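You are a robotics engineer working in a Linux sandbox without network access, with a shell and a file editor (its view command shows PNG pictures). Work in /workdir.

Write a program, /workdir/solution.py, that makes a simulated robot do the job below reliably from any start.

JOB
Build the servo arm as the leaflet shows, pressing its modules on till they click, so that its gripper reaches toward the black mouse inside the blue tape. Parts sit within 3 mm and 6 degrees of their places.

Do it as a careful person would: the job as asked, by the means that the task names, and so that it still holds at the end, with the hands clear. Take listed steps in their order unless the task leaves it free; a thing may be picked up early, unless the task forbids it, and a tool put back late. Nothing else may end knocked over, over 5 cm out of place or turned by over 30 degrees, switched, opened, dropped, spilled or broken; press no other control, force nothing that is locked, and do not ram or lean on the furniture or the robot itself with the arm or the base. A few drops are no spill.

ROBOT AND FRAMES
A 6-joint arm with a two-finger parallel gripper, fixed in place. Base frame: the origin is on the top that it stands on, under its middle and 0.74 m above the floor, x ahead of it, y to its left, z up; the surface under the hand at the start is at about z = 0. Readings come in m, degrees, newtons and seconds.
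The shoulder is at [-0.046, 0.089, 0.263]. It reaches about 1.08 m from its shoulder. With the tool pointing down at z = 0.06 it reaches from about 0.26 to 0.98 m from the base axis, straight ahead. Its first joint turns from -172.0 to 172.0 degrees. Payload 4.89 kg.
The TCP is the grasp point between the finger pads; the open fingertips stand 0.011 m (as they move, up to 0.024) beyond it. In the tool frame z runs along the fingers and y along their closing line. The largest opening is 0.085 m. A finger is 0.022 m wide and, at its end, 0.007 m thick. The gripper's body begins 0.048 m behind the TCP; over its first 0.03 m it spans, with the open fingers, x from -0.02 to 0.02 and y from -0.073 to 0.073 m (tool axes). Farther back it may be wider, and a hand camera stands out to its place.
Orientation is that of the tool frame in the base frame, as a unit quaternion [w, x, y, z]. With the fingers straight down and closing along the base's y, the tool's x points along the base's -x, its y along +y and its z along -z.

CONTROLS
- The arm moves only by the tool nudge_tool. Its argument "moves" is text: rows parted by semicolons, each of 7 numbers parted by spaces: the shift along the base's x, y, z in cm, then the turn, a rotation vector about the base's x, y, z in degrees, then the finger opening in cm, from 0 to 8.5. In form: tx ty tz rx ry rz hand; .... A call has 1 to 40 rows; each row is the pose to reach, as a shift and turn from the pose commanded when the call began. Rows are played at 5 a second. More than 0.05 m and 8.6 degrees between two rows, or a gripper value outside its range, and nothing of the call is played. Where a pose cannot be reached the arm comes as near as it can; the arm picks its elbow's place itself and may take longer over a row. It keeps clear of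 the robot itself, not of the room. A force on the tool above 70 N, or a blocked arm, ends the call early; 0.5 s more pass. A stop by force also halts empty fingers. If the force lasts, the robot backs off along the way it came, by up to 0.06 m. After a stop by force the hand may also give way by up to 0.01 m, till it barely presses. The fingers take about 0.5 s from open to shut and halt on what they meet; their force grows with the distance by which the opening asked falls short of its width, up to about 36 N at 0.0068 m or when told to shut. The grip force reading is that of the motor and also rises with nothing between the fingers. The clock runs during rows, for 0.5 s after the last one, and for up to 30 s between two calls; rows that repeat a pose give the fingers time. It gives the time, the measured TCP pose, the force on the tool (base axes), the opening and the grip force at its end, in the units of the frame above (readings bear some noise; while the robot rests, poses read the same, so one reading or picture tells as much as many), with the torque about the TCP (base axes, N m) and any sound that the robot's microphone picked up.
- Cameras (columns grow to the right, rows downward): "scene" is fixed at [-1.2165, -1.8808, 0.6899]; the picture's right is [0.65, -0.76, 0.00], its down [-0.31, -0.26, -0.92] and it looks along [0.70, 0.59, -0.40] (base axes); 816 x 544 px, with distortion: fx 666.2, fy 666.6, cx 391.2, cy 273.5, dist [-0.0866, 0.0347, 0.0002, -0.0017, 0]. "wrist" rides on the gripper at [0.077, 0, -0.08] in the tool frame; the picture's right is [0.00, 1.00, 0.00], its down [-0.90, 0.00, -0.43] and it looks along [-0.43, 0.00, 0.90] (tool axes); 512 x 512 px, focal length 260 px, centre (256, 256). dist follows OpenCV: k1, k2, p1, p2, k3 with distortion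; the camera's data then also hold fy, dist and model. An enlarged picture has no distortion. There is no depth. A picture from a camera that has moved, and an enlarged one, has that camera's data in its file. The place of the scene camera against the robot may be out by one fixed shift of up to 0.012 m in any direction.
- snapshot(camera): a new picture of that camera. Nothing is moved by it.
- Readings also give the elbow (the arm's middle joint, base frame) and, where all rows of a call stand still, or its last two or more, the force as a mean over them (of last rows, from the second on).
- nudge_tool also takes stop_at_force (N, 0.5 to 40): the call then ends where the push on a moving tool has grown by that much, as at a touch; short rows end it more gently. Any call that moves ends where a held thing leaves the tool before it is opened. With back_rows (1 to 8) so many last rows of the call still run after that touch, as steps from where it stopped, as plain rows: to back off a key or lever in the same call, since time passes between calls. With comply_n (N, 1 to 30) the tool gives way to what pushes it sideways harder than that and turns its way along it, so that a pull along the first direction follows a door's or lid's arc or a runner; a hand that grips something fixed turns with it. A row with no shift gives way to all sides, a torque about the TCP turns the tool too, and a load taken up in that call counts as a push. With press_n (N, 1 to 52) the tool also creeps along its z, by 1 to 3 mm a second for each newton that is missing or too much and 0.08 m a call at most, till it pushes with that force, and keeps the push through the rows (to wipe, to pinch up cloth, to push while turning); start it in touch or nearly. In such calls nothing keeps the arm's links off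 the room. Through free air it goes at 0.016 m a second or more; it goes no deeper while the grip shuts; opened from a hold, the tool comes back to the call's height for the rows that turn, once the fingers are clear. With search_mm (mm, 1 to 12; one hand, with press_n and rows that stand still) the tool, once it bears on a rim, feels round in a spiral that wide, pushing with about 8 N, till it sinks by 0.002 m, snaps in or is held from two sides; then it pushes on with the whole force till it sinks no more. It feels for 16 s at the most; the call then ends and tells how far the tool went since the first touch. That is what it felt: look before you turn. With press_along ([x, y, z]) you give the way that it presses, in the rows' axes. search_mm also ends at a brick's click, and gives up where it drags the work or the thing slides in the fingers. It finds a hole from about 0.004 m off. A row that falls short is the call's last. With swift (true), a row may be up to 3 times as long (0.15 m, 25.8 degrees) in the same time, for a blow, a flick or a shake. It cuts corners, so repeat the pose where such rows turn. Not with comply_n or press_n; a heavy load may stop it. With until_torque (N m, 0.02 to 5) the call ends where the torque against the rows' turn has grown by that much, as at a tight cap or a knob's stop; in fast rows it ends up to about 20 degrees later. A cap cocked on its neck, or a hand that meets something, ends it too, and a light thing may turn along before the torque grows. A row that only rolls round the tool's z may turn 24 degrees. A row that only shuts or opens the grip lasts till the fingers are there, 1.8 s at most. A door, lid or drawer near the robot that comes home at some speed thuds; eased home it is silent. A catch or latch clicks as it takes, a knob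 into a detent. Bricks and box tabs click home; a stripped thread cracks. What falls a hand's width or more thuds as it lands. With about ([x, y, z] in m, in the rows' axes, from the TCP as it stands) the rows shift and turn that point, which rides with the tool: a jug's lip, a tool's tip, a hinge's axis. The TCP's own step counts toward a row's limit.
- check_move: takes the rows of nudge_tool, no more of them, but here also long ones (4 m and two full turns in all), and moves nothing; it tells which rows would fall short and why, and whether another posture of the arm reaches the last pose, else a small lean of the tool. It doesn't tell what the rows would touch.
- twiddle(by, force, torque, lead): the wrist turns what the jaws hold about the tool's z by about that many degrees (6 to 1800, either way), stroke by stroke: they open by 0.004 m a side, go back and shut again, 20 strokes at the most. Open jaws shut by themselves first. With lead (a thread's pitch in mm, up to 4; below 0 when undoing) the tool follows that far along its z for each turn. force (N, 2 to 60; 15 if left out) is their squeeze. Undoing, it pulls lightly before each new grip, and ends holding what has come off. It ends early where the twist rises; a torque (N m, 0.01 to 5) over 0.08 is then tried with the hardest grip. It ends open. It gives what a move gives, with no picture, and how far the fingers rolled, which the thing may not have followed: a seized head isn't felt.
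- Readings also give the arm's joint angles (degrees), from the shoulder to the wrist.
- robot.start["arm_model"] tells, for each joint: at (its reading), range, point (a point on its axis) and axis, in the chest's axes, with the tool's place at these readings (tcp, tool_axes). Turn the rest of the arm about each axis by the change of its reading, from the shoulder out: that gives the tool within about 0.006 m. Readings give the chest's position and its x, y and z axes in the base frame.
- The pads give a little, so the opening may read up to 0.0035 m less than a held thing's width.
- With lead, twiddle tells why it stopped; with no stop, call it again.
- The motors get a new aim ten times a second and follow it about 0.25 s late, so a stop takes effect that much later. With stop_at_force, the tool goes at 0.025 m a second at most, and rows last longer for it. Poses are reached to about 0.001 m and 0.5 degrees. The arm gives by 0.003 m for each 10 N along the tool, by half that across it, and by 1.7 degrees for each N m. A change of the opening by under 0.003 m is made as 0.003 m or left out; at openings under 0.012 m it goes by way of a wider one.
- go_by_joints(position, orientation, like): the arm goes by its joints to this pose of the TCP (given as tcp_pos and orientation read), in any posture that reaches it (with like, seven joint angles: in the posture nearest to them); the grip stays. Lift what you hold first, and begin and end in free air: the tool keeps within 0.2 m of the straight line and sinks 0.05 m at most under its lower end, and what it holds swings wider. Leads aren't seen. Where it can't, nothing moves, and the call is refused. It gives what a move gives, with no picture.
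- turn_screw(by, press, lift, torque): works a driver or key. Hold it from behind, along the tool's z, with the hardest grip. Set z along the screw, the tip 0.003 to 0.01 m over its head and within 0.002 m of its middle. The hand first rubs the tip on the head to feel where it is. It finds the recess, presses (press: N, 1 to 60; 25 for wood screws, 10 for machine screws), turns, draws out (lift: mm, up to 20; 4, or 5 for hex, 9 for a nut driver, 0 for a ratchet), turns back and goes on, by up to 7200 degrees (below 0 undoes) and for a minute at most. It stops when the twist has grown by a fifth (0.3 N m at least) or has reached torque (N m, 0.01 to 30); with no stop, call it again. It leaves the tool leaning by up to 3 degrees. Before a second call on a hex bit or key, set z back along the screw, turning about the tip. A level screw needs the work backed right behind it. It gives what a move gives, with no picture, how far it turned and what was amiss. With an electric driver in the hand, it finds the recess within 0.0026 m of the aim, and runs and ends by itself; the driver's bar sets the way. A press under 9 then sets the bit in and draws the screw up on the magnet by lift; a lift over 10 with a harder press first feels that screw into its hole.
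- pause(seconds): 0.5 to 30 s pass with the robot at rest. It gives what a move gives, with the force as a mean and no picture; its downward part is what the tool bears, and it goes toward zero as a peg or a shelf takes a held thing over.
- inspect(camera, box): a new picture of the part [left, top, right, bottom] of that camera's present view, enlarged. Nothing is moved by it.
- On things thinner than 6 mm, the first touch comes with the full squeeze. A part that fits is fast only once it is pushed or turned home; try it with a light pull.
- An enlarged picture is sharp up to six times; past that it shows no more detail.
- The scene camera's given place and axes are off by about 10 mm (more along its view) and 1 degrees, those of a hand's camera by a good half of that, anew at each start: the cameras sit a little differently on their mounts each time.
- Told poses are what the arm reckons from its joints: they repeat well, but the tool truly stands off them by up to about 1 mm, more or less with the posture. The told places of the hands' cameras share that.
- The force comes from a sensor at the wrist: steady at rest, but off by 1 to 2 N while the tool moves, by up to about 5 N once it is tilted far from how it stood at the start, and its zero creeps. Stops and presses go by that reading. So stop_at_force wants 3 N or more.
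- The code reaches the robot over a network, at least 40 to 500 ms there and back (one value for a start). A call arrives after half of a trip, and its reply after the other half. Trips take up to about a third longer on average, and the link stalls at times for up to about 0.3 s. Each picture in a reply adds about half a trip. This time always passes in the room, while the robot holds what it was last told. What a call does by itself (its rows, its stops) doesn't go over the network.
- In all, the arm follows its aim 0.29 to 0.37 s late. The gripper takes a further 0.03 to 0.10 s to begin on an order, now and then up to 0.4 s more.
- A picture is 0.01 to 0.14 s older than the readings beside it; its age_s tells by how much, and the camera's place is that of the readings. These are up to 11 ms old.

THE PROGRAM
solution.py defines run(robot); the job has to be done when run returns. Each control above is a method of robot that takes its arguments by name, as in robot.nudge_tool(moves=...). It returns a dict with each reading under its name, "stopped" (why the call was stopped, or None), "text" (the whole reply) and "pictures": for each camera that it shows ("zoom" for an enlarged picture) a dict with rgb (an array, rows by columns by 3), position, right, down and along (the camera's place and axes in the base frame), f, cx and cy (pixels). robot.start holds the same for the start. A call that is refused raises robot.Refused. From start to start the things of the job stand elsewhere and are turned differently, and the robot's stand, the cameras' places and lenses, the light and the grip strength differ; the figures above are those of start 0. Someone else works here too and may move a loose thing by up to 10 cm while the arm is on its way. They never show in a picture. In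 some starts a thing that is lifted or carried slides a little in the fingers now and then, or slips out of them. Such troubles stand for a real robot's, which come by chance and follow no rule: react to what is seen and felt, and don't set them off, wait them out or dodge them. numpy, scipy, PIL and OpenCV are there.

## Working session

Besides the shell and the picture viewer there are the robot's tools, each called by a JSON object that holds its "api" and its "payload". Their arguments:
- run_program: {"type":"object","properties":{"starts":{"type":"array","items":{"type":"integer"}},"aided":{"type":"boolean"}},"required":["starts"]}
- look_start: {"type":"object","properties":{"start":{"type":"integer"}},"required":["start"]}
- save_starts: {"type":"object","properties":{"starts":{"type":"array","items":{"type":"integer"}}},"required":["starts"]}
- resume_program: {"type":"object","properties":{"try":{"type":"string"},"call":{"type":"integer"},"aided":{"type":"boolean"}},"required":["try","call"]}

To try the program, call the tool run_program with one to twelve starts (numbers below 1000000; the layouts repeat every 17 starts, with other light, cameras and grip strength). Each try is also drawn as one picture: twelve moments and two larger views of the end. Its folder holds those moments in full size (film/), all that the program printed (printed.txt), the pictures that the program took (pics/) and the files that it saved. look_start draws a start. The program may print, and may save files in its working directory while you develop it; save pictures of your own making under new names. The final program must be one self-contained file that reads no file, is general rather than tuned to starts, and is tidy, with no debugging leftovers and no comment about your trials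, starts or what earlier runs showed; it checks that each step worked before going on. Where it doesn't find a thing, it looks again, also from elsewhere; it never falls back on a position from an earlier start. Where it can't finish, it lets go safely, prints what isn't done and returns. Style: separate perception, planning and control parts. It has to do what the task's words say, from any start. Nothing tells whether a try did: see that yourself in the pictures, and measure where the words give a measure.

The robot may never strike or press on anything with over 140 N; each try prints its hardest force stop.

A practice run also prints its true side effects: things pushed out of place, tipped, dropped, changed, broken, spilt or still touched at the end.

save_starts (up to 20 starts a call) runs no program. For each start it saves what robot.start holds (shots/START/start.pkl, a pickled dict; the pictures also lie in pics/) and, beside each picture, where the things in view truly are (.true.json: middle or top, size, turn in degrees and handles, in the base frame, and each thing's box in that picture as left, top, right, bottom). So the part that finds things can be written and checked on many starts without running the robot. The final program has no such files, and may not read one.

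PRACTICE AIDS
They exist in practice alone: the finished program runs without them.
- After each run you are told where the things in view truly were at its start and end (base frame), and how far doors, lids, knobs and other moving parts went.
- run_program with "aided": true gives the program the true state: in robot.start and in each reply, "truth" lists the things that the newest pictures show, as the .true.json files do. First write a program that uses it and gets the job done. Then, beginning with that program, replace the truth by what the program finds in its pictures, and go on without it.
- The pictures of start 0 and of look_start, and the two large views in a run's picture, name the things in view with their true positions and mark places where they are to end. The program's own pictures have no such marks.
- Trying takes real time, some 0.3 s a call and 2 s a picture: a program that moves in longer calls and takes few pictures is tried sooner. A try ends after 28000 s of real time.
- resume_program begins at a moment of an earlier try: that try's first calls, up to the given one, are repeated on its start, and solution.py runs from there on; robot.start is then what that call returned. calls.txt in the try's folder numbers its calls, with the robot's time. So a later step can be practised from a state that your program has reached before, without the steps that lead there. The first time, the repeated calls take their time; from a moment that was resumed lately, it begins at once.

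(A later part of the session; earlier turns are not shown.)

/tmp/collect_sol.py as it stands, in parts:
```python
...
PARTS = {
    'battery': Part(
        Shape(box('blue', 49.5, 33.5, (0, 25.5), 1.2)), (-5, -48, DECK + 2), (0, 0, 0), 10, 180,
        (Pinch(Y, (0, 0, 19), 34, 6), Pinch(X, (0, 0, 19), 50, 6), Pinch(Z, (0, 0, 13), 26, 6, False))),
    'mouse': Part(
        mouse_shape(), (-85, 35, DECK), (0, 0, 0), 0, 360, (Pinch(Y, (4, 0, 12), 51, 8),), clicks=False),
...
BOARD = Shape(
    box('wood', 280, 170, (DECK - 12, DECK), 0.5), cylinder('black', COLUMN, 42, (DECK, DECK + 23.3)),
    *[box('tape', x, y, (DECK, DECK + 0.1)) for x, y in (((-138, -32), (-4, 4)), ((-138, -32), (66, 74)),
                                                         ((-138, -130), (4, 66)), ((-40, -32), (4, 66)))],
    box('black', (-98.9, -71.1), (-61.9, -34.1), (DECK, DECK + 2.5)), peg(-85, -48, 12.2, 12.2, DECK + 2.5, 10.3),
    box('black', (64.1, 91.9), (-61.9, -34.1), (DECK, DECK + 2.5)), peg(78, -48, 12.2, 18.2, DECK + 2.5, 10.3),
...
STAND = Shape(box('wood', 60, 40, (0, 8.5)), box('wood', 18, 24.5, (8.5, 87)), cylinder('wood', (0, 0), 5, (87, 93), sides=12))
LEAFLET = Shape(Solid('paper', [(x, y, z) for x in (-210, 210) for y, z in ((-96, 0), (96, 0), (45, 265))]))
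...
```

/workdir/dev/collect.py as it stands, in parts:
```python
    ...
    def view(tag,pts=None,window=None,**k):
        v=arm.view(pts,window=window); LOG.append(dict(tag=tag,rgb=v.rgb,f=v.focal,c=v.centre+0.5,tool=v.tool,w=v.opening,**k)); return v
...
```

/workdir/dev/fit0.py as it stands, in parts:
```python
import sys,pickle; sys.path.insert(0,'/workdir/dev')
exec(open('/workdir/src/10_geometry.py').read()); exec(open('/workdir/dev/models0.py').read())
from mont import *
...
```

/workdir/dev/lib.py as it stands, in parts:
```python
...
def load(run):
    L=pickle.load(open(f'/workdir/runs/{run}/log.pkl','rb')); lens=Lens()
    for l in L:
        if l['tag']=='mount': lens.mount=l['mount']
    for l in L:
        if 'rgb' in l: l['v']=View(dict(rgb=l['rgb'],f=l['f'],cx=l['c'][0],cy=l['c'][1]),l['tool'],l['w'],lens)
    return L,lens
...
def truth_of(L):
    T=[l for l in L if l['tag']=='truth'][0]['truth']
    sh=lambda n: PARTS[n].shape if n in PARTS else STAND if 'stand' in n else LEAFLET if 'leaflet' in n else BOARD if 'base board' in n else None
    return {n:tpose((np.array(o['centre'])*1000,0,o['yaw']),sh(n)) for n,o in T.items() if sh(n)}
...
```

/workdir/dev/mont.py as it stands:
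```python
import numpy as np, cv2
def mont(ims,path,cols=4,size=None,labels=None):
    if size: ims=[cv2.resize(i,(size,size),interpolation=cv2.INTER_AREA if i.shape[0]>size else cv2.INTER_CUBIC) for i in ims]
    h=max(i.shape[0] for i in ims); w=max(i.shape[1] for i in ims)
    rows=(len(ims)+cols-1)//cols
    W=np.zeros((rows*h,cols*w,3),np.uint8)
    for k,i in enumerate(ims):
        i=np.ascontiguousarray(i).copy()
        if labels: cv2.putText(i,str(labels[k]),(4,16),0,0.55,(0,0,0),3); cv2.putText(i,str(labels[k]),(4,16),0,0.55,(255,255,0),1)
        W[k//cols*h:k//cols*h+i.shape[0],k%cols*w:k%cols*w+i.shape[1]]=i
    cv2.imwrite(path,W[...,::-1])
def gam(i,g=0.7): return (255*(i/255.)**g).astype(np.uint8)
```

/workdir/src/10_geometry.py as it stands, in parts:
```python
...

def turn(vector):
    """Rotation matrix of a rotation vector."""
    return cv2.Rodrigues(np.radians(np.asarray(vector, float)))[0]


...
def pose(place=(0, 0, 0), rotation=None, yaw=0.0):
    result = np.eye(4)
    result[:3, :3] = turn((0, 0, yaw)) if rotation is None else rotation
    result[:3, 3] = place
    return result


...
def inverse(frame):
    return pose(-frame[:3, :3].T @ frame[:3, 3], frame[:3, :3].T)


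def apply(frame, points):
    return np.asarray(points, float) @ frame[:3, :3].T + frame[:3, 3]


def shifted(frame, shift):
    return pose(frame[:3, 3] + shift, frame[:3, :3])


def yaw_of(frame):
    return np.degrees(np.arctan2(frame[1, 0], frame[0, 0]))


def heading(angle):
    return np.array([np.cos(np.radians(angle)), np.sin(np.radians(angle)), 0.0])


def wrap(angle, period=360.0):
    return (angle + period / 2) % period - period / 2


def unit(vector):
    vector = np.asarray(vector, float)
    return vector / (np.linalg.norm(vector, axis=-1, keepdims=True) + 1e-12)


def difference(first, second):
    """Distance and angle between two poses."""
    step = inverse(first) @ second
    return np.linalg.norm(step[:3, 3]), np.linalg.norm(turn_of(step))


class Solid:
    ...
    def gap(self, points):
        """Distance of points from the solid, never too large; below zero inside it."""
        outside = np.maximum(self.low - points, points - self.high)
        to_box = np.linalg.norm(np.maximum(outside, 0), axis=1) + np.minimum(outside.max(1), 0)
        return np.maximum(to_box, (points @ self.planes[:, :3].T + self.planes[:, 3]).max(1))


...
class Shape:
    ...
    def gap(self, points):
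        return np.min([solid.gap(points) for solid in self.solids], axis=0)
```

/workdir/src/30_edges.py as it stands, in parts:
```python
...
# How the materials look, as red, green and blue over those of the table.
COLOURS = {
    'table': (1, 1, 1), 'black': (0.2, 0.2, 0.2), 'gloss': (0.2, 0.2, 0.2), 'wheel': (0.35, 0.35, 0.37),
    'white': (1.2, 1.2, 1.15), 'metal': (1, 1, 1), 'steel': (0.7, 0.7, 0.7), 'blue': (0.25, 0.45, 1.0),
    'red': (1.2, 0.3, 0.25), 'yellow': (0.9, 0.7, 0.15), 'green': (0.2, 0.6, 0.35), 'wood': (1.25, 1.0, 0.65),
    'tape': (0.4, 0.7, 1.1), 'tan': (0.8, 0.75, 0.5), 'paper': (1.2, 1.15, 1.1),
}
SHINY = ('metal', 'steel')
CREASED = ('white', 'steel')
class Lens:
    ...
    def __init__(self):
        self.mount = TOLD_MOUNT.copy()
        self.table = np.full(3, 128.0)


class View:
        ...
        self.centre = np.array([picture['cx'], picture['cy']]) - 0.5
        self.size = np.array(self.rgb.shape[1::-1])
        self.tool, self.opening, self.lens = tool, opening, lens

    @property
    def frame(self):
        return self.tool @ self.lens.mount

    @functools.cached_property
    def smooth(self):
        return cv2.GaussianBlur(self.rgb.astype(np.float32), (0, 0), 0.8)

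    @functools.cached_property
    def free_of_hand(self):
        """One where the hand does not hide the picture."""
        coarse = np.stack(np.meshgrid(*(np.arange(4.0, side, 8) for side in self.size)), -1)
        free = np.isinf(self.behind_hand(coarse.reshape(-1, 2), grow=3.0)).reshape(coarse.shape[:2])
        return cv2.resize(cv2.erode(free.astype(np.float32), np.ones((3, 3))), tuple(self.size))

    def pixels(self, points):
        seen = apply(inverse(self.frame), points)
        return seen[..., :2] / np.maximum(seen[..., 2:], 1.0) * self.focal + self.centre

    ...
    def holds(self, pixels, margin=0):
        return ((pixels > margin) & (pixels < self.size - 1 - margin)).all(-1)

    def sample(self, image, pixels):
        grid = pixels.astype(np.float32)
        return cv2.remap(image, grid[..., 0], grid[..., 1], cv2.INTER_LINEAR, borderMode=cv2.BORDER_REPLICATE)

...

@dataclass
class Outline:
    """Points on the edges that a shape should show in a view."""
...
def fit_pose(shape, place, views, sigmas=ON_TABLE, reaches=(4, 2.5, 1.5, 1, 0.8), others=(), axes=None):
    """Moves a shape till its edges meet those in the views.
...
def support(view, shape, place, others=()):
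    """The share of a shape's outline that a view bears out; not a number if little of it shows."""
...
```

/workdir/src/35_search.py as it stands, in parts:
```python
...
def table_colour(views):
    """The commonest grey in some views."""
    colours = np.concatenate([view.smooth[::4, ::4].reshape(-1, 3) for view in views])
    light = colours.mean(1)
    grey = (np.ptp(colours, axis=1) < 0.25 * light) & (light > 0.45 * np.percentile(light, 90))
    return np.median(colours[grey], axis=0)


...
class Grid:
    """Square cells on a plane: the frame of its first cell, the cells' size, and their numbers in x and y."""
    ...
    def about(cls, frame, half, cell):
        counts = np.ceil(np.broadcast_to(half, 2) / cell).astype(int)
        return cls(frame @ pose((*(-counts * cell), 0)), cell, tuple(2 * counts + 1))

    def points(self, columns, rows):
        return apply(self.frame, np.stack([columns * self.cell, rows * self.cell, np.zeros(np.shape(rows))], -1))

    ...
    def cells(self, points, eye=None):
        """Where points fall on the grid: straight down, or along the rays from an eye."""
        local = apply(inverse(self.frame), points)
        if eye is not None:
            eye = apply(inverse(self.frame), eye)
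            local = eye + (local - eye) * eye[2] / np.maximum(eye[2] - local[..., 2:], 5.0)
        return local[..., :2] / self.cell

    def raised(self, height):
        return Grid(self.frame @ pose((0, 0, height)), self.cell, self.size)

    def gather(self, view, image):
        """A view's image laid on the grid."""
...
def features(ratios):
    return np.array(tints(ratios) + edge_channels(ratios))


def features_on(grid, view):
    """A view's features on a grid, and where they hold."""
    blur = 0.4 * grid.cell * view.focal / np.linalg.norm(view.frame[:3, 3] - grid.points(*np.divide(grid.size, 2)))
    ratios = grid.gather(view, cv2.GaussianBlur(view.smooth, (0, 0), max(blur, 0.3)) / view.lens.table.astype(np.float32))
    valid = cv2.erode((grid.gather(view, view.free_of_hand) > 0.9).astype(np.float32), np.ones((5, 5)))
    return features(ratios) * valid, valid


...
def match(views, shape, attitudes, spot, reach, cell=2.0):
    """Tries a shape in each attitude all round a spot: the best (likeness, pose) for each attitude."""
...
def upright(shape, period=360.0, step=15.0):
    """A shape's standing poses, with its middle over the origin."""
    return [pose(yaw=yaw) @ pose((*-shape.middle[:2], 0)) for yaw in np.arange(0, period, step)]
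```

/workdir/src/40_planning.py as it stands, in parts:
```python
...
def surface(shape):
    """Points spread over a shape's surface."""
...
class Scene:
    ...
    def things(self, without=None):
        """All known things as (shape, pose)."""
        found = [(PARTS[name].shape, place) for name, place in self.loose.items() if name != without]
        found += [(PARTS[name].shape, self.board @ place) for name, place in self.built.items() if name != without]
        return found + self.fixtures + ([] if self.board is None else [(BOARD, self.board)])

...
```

```bash
cd /workdir; python - <<'E'
p='/workdir/src/30_edges.py'; s=open(p).read()
a=s.index("COLOURS = {"); b=s.index("SHINY =")
s=s[:a]+'''COLOURS = {
    'table': (1, 1, 1), 'black': (0.26, 0.26, 0.26), 'gloss': (0.2, 0.2, 0.2), 'wheel': (0.36, 0.36, 0.37),
    'white': (1.35, 1.32, 1.26), 'metal': (1, 1, 1), 'steel': (0.68, 0.68, 0.68), 'blue': (0.45, 0.58, 1.05),
    'red': (1.1, 0.36, 0.32), 'yellow': (0.7, 0.54, 0.22), 'green': (0.42, 0.66, 0.52), 'wood': (1.25, 1.0, 0.65),
    'tape': (0.4, 0.7, 1.1), 'tan': (0.62, 0.57, 0.45), 'paper': (1.2, 1.15, 1.1),
}
'''+s[b:]
open(p,'w').write(s)
E
cat > src/37_survey.py <<'E'


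def bare_table(view):
    """For each pixel: whether it shows bare table, and whether it shows anything but the hand."""
    shrink = min(1.0, 290 / view.focal)
    ratios = cv2.resize(view.smooth, None, fx=shrink, fy=shrink, interpolation=cv2.INTER_AREA) / view.lens.table
    found = features(ratios.astype(np.float32))
    busy = ((found[:3] ** 2).sum(0) > 0.2) | ((found[3:] ** 2).sum(0) > 0.1)
    busy = cv2.morphologyEx(busy.astype(np.float32), cv2.MORPH_CLOSE, np.ones((7, 7)))
    return np.dstack([1 - cv2.resize(busy, tuple(view.size)), np.ones(view.size[::-1], np.float32)]) * view.free_of_hand[..., None]


class Relief:
    """How high things may stand on each cell of the table: up to where the views see bare table past them."""

    LEVELS = np.arange(4.0, 280, 8)

    def __init__(self, grid, views):
        self.grid = grid
        masks = [bare_table(view) for view in views]
        standing = np.ones(grid.size[::-1], bool)
        self.height = np.zeros(standing.shape)
        for level in self.LEVELS:
            bare, seen = np.moveaxis(sum(grid.raised(level).gather(view, mask) for view, mask in zip(views, masks)), 2, 0)
            standing &= (seen > 0.5) & (bare < np.maximum(0.3 * seen, 0.5))
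            self.height[standing] = level + 4
            if level == self.LEVELS[0]:
                self.bare = (seen > 0.5) & ~standing
        solid = cv2.morphologyEx(self.bare.astype(np.uint8), cv2.MORPH_OPEN, np.ones((9, 9)))
        labels, count = ndimage.label(solid)
        largest = labels == 1 + np.argmax(ndimage.sum(solid, labels, range(1, count + 1))) if count else solid
        self.table = np.zeros(standing.shape, np.uint8)
        if largest.any():
            cv2.fillConvexPoly(self.table, cv2.convexHull(cv2.findNonZero(largest.astype(np.uint8))), 1)

    def under(self, things, margin):
        """The cells under some things, or within a margin of them."""
        mask = np.zeros(self.table.shape, np.uint8)
        for shape, place in things:
            for solid in shape.solids:
                corners = np.round(self.grid.cells(apply(place, solid.points)) * 16).astype(np.int32)
                cv2.fillConvexPoly(mask, cv2.convexHull(corners), 1, shift=4)
        return ndimage.distance_transform_edt(1 - mask) * self.grid.cell <= margin if mask.any() else mask > 0

    def unexplained(self, things, margin=12.0):
        return (self.height > 0) & (self.table > 0) & ~self.under(things, margin)

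    def spots(self, things, spacing=24.0):
        """Points that cover what stands free on the table and is none of the given things."""
        depth = ndimage.distance_transform_edt(self.unexplained(things, 6.0)) * self.grid.cell
        near_bare = ndimage.distance_transform_edt(~self.bare) * self.grid.cell < 36
        merit = np.where(near_bare & (depth > 5), cv2.GaussianBlur(depth, (0, 0), 1.0), 0)
        found = []
        while merit.any():
            row, column = np.unravel_index(merit.argmax(), merit.shape)
            found.append(self.grid.points(column, row))
            cv2.circle(merit, (int(column), int(row)), int(max(spacing, depth[row, column] + 4) / self.grid.cell), 0, -1)
        return found

    def clutter(self, things):
        """Points on the surface of all that is none of the given things."""
        height = np.where(cv2.morphologyEx(self.unexplained(things).astype(np.uint8), cv2.MORPH_OPEN, np.ones((2, 2))), self.height, 0)
        filled = self.LEVELS[:, None, None] < height
        level, row, column = np.nonzero(filled & ~ndimage.binary_erosion(filled, border_value=1))
        return self.grid.points(column, row) + np.outer(self.LEVELS[level] + 4, Z)


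def best_views(views, spot, count, margin=30.0):
    """The views that look down on a spot most steeply and show a margin round it."""
    ring = np.add(spot, [margin * heading(a) + (0, 0, 20) for a in range(0, 360, 90)])
    shown = [view.sample(view.free_of_hand, view.pixels(ring)[None]).ravel() * view.holds(view.pixels(ring)) for view in views]
    merits = [unit(view.frame[:3, 3] - spot)[2] + share.mean() for view, share in zip(views, shown)]
    return [views[k] for k in np.argsort(merits)[::-1][:count] if shown[k].mean() > 0.7]


def could_be(shape, seen):
    """Whether some features hold the hues and the darkness that a shape needs."""
    materials = {solid.material for solid in shape.solids}
    dark, warm, verdant = seen[:3]
    amounts = {'blue': warm < -0.5, 'red': (warm > 0.4) & (verdant < -0.15), 'green': verdant > 0.25,
               'wood': warm > 0.5, 'gloss': dark > 0.5, 'black': dark > 0.3}
    return all(amounts[material].sum() >= 4 for material in materials & amounts.keys())


def polish(shape, place, views, others=()):
    """Fits a standing shape's edges and judges the result: (merit, pose)."""
    spot = np.r_[apply(place, shape.middle)[:2], views[0].lens.floor]
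    views = best_views(views, spot, 4)
    if not views:
        return 0.0, place
    fitted = fit_pose(shape, place, views, reaches=(3.5, 2.5, 1.5, 1), others=others)
    alike = match(views, shape, [shifted(fitted.place, -spot)], spot, 0)[0][0]
    return 0.6 * alike + 0.4 * np.nan_to_num(fitted.support, nan=0.3).mean(), fitted.place


def recognise(kinds, spots, views, known=()):
    """Finds standing things at some spots. The kinds map a name to (shape, period); gives (merit, pose) by name."""
    guesses = {name: [] for name in kinds}
    for spot in spots:
        chosen = best_views(views, spot, 2)
        if not chosen:
            continue
        for name, (shape, period) in kinds.items():
            seen = features_on(Grid.about(pose(spot), shape.radius + 20, 2.0), chosen[0])[0]
            if could_be(shape, seen):
                guesses[name].append(max(match(chosen, shape, upright(shape, period), spot, 20), key=first))
    polished = []
    for name, (shape, _) in kinds.items():
        tried = []
        for alike, place in sorted(guesses[name], key=first, reverse=True):
            if alike > 0.35 and len(tried) < 3 and all(difference(place, other)[0] > 8 for other in tried):
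                tried.append(place)
                polished.append((*polish(shape, place, views, known), name))
    found = {}
    for merit, place, name in sorted(polished, key=first, reverse=True):
        taken = [(kinds[other][0], there) for other, (_, there) in found.items()] + list(known)
        if merit > LEAST_MERIT and name not in found and not overlaps(kinds[name][0], place, taken):
            found[name] = merit, place
    return found, polished


def overlaps(shape, place, things):
    own = apply(place, surface(shape))
    return any(other.gap(apply(inverse(there), own)).min() < -2 for other, there in things
               if np.linalg.norm(apply(there, other.middle) - apply(place, shape.middle)) < other.radius + shape.radius)


def find_leaflets(views, board):
    """Finds the sloping sheets behind the board: the planes on which their print looks alike from all views."""
    low, ridge = LEAFLET.low[1], LEAFLET.points[LEAFLET.points[:, 2].argmax()]
    slope = np.degrees(np.arctan2(ridge[2], ridge[1] - low))
    greys = [np.log(view.smooth.mean(2) + 10) for view in views]
    prints = [np.dstack([np.tanh(5 * (cv2.GaussianBlur(grey, (0, 0), view.focal / 220) - cv2.GaussianBlur(grey, (0, 0), view.focal / 50))),
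                         np.ones_like(grey)]) * view.free_of_hand[..., None] for view, grey in zip(views, greys)]
    cell, width = 5.0, int((LEAFLET.high[0] - LEAFLET.low[0]) / 5.0)
    tries = []
    for yaw, foot in itertools.product(np.arange(-8, 9, 2), np.arange(120, 380, 5)):
        base = board @ pose((0, foot, 0), yaw=yaw)
        grid = Grid(base @ pose((-1000, 0, 0), turn((slope, 0, 0))), cell, (340, 36))
        laid = np.array([grid.gather(view, image) for view, image in zip(views, prints)])
        count = laid[..., 1].sum(0)
        agreed = (laid[..., 0].sum(0) ** 2 - (laid[..., 0] ** 2).sum(0)) / (count * (count - 1) + 4)
        profile = np.convolve(np.sqrt(np.maximum(agreed.mean(0), 0)), np.ones(width) / width, 'same')
        for column in np.flatnonzero(profile == ndimage.maximum_filter(profile, width)):
            tries.append((profile[column], base @ pose((column * cell - 1000, -low, 0))))
    found = []
    for merit, place in sorted(tries, key=first, reverse=True):
        if len(found) < 3 and all(abs((inverse(other) @ place)[0, 3]) > 0.9 * width * cell for _, other in found):
            found.append((merit, place))
    return found
E
python - <<'E'
p='/workdir/src/10_geometry.py'; s=open(p).read()
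s=s.replace('''def turn(vector):''','''def first(pair):
    return pair[0]


def turn(vector):''')
a=open('/workdir/src/40_planning.py').read()
i=a.index("@functools.cache\ndef surface"); j=a.index("@dataclass\nclass Scene")
s+="\n\n"+a[i:j].rstrip()+"\n"
open('/workdir/src/40_planning.py','w').write(a[:i]+a[j:])
open(p,'w').write(s)
p='/workdir/src/30_edges.py'; s=open(p).read()
s=s.replace("        self.table = np.full(3, 128.0)\n","        self.table = np.full(3, 128.0)\n        self.floor = 0.0\n")
open(p,'w').write(s)
E
cat > dev/t6.py <<'E'
exec(open('/workdir/dev/lib.py').read())
import time
ims=[]
for r in sys.argv[1:]:
    L,lens=load(r); TR=truth_of(L); B=[l['board'] for l in L if l['tag']=='mount'][0]
    V=[l['v'] for l in L if l['tag']=='survey']; W=[l['v'] for l in L if l['tag']=='wide']; lens.table=table_colour(V)
    t=time.time(); F=find_leaflets(V+W,B); print(time.time()-t)
    for m,T in F:
        s=fit_pose(LEAFLET,T,V+W,(20,4,.2,.05,.05,1.5),(14,10,7,5,3,2))
        print(round(m,3),(inverse(B)@T)[:3,3],yaw_of(inverse(B)@T).round(1),'fit',(inverse(B)@s.place)[:3,3],yaw_of(inverse(B)@s.place).round(1),np.nanmean(s.support).round(2))
    print({n:((inverse(B)@T)[:2,3].round(),yaw_of(inverse(B)@T).round(1)) for n,T in TR.items() if 'leaf' in n})
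    t=time.time(); R=Relief(Grid.about(B,(660,440),4.0),V); print(time.time()-t)
    known=[(BOARD,B)]+[(LEAFLET,T) for m,T in F[:2]]
    sp=R.spots(known); print(len(sp))
    im=cv2.applyColorMap(np.clip(R.height*1.5,0,255).astype(np.uint8),cv2.COLORMAP_JET)[...,::-1].copy(); im[R.bare]=(200,200,200); im[R.table==0]//=2
    for p in R.grid.cells(np.array(sp)): cv2.circle(im,tuple(p.round().astype(int)),1,(0,0,0),-1)
    ims.append(cv2.resize(im[::-1],None,fx=2.4,fy=2.4,interpolation=cv2.INTER_NEAREST))
mont(ims,'/workdir/pics/a.png',2)
E
python dev/t6.py 015_start15 016_start1 016_start2
```

```text
9.763464212417603
0.43 [-31.63 297.16  -0.  ] -2.0 fit [-39.57 300.09  -1.99] -2.2 0.78
0.337 [-632.97  303.95   -0.  ] 2.0 fit [-636.8   311.2     1.04] 0.2 0.51
0.092 [407.29 499.72   0.  ] 4.0 fit [405.95 510.12   0.04] 0.1 0.56
{'arm leaflet': (array([-47., 299.]), np.float64(-1.9))}
1.8893697261810303
81
10.036365032196045
0.39 [  0. 316.  -0.] 0.0 fit [ -7.66 317.58  -3.27] -0.3 0.79
0.268 [-630.  306.    0.] 0.0 fit [-632.35  311.16    0.53] -0.1 0.54
0.1 [412.28 500.06  -0.  ] 4.0 fit [405.66 510.03   0.8 ] 0.2 0.54
{'arm leaflet': (array([-15., 316.]), np.float64(0.2))}
1.7940747737884521
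80
9.881800889968872
0.385 [ 16.64 306.64  -0.  ] 2.0 fit [ 17.19 306.6    2.78] 1.2 0.91
0.312 [-630.  306.    0.] 0.0 fit [-632.15  310.11    1.57] -0.2 0.56
0.127 [407.84 228.66  -0.  ] -6.0 fit [410.49 230.96   0.31] -4.3 0.17
{'arm leaflet': (array([ 16., 308.]), np.float64(1.1))}
1.7500877380371094
73
```

View /workdir/pics/a.png

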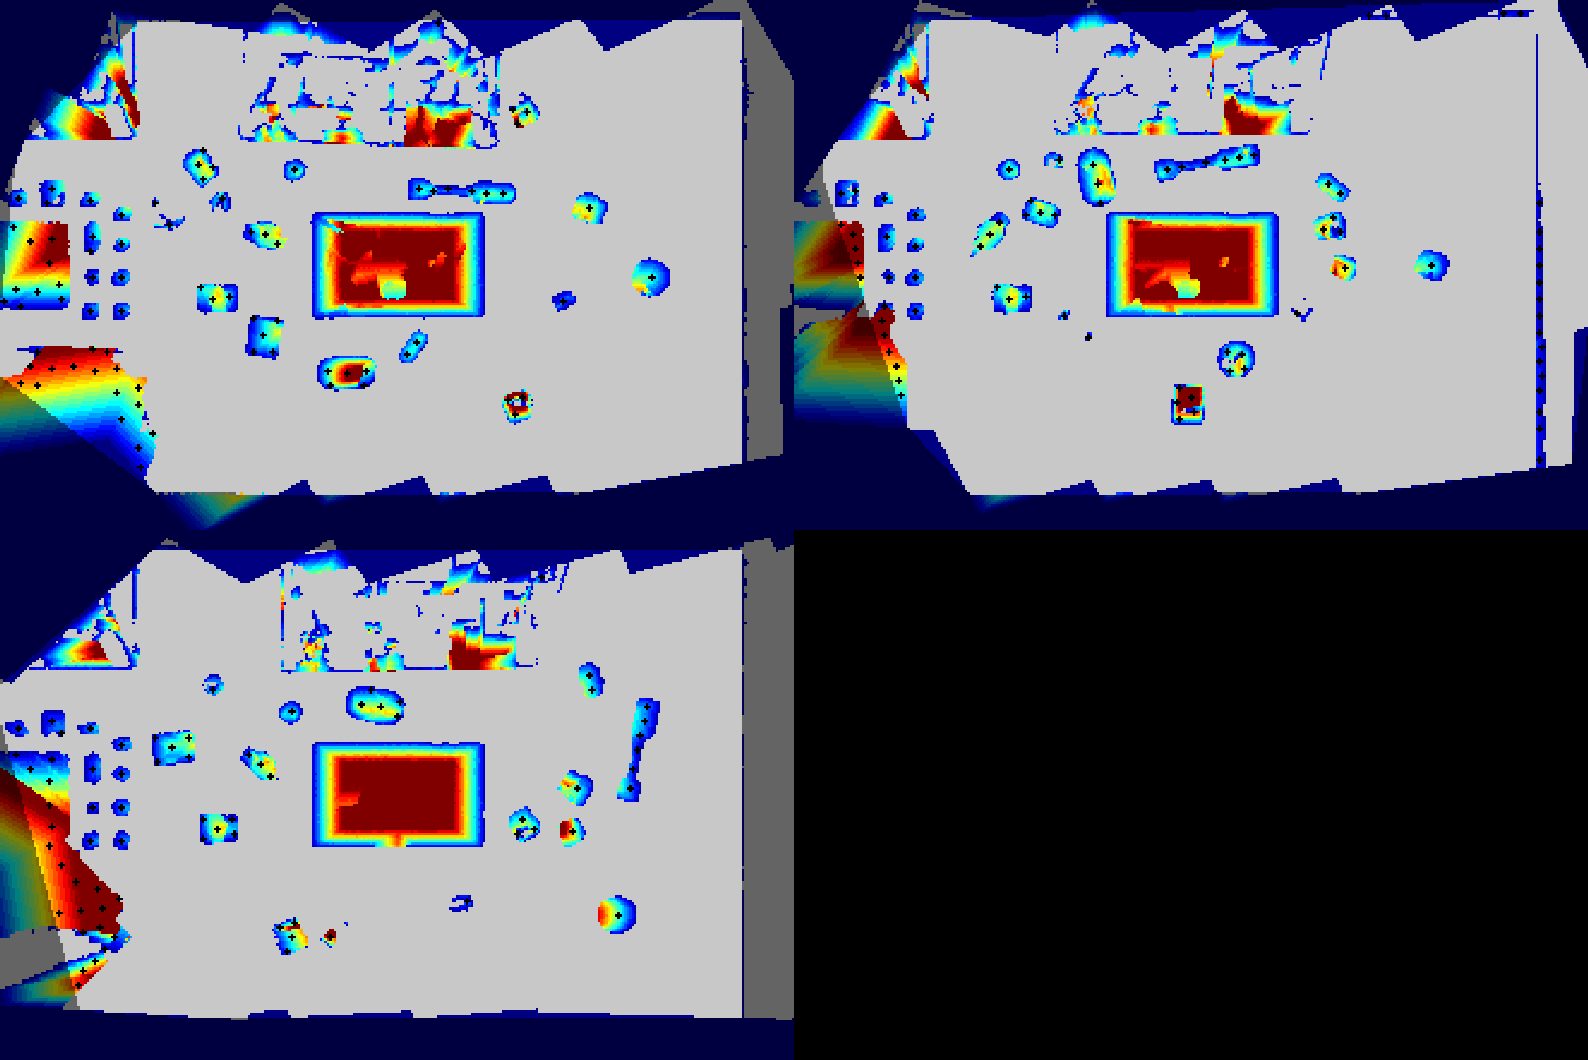

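```bash
cd /workdir; python - <<'E'
p='/workdir/src/37_survey.py'; s=open(p).read()
s=s.replace("""        self.height = np.zeros(standing.shape)
        for level""","""        self.height = np.zeros(standing.shape)
        self.hint = np.zeros(standing.shape, bool)
        for level""")
s=s.replace("""            self.height[standing] = level + 4
""","""            self.height[standing] = level + 4
            if level < 120:
                self.hint |= standing | ((seen > 2.5) & (bare < (0.45 if level < 20 else 0.25) * seen))
""")
a=s.index("    def unexplained("); b=s.index("    def clutter(")
s=s[:a]+'''    def spots(self, things, spacing=24.0):
        """Points that cover what stands free on the table and is none of the given things."""
        hint = (self.hint & (self.table > 0) & ~self.under(things, 8.0)).astype(np.uint8)
        hint = cv2.morphologyEx(hint, cv2.MORPH_CLOSE, np.ones((4, 4)))
        depth = ndimage.distance_transform_edt(hint) * self.grid.cell
        near_bare = ndimage.distance_transform_edt(~self.bare) * self.grid.cell < 30
        merit = np.where(near_bare & (depth > 5), cv2.GaussianBlur(depth, (0, 0), 1.5), 0)
        found = []
        while merit.any():
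            row, column = np.unravel_index(merit.argmax(), merit.shape)
            found.append(self.grid.points(column, row))
            cv2.circle(merit, (int(column), int(row)), int(max(spacing, depth[row, column] + 6) / self.grid.cell), 0, -1)
        return found

'''+s[b:]
s=s.replace("""        height = np.where(cv2.morphologyEx(self.unexplained(things).astype(np.uint8), cv2.MORPH_OPEN, np.ones((2, 2))), self.height, 0)
""","""        unknown = ((self.height > 0) & (self.table > 0) & ~self.under(things, 12.0)).astype(np.uint8)
        height = self.height * cv2.morphologyEx(unknown, cv2.MORPH_OPEN, np.ones((3, 3)))
""")
s=s.replace("    merits = [unit(view.frame[:3, 3] - spot)[2] + share.mean() for view, share in zip(views, shown)]",
"""    merits = [unit(view.frame[:3, 3] - spot)[2] + share.mean() - 0.12 * np.linalg.norm(view.frame[:3, 3] - spot) / view.focal
              for view, share in zip(views, shown)]""")
s=s.replace("""def bare_table(""","""LEAST_MERIT = 0.55


def bare_table(""")
s=s.replace("""        if len(found) < 3 and all(abs((inverse(other) @ place)[0, 3]) > 0.9 * width * cell for _, other in found):
            found.append((merit, place))
    return found""","""        if merit > 0.19 and all(abs((inverse(other) @ place)[0, 3]) > 0.9 * width * cell for other in found):
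            near = sorted(views, key=lambda view: np.linalg.norm((view.frame - place)[:2, 3]))[:12]
            place = fit_pose(LEAFLET, place, near, (0.01, 4, 0.2, 0.05, 0.05, 1.5), (8, 5, 3), axes=place[:3, :3]).place
            slid = [place @ pose((shift, 0, 0)) for shift in np.arange(-30, 31, 2.0)]
            found.append(max(slid, key=lambda there: np.nanmean([support(view, LEAFLET, there) for view in near] + [0])))
    return found""")
open(p,'w').write(s)
E
cat > dev/t6.py <<'E'
exec(open('/workdir/dev/lib.py').read())
import time
ims=[]
for r in sys.argv[1:]:
    L,lens=load(r); TR=truth_of(L); B=[l['board'] for l in L if l['tag']=='mount'][0]
    V=[l['v'] for l in L if l['tag']=='survey']; W=[l['v'] for l in L if l['tag']=='wide']; lens.table=table_colour(V)
    t=time.time(); F=find_leaflets(V+W,B); print(r,'leaf',round(time.time()-t),[((inverse(B)@T)[:2,3].round(),yaw_of(inverse(B)@T).round(1)) for T in F],{n:((inverse(B)@T)[:2,3].round(),yaw_of(inverse(B)@T).round(1)) for n,T in TR.items() if 'leaf' in n})
    t=time.time(); R=Relief(Grid.about(B,(660,440),4.0),V+W)
    known=[(BOARD,B)]+[(LEAFLET,T) for T in F]
    sp=[p for p in R.spots(known) if 200<np.hypot(p[0]-60,p[1])<1130]; print(len(sp),time.time()-t); t=time.time()
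    kinds={n:(p.shape,p.period) for n,p in PARTS.items()}; kinds['wooden gripper stand']=(STAND,180)
    found,pol=recognise(kinds,sp,V+W,known); print(time.time()-t)
    for n in kinds:
        if n not in found: print('  MISSING',n,[round(m,2) for m,_,k in pol if k==n]); continue
        m,T=found[n]; print(f'  {n:15s} {m:.2f}',*(((T-TR[n])[:2,3].round(1),round(wrap(yaw_of(T)-yaw_of(TR[n]),kinds[n][1]),1)) if n in TR else ()),[round(a,2) for a,P,k in pol if k==n and difference(P,T)[0]>3])
    im=cv2.applyColorMap(np.clip(R.height*1.5,0,255).astype(np.uint8),cv2.COLORMAP_JET)[...,::-1].copy(); im[R.bare]=(200,200,200); im[R.bare&R.hint]=(255,200,255); im[R.table==0]//=2
    C=R.clutter(known+[(kinds[n][0],T) for n,(m,T) in found.items()]); c=R.grid.cells(C).round().astype(int); im[c[:,1],c[:,0],1]=0; print('clutter',len(C))
    for p in R.grid.cells(np.array(sp)): cv2.circle(im,tuple(p.round().astype(int)),1,(0,0,0),-1)
    ims.append(cv2.resize(im[::-1],None,fx=2.4,fy=2.4,interpolation=cv2.INTER_NEAREST))
mont(ims,'/workdir/pics/a.png',2)
E
python dev/t6.py 015_start15 016_start1 016_start2
```

```text
015_start15 leaf 10 [(array([-47., 299.]), np.float64(-2.2)), (array([-646.,  307.]), np.float64(0.2))] {'arm leaflet': (array([-47., 299.]), np.float64(-1.9))}
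135 3.5842502117156982Traceback (most recent call last):
  File "/workdir/dev/t6.py", line 12, in <module>
    found,pol=recognise(kinds,sp,V+W,known); print(time.time()-t)
              ~~~~~~~~~^^^^^^^^^^^^^^^^^^^^
  File "<string>", line 867, in recognise
  File "<string>", line 738, in match
  File "<string>", line 714, in templates
cv2.error: OpenCV(4.12.0) :-1: error: (-5:Bad argument) in function 'fillConvexPoly'
> Overload resolution failed:
>  - Scalar value for argument 'color' is not numeric
>  - Scalar value for argument 'color' is not numeric
```

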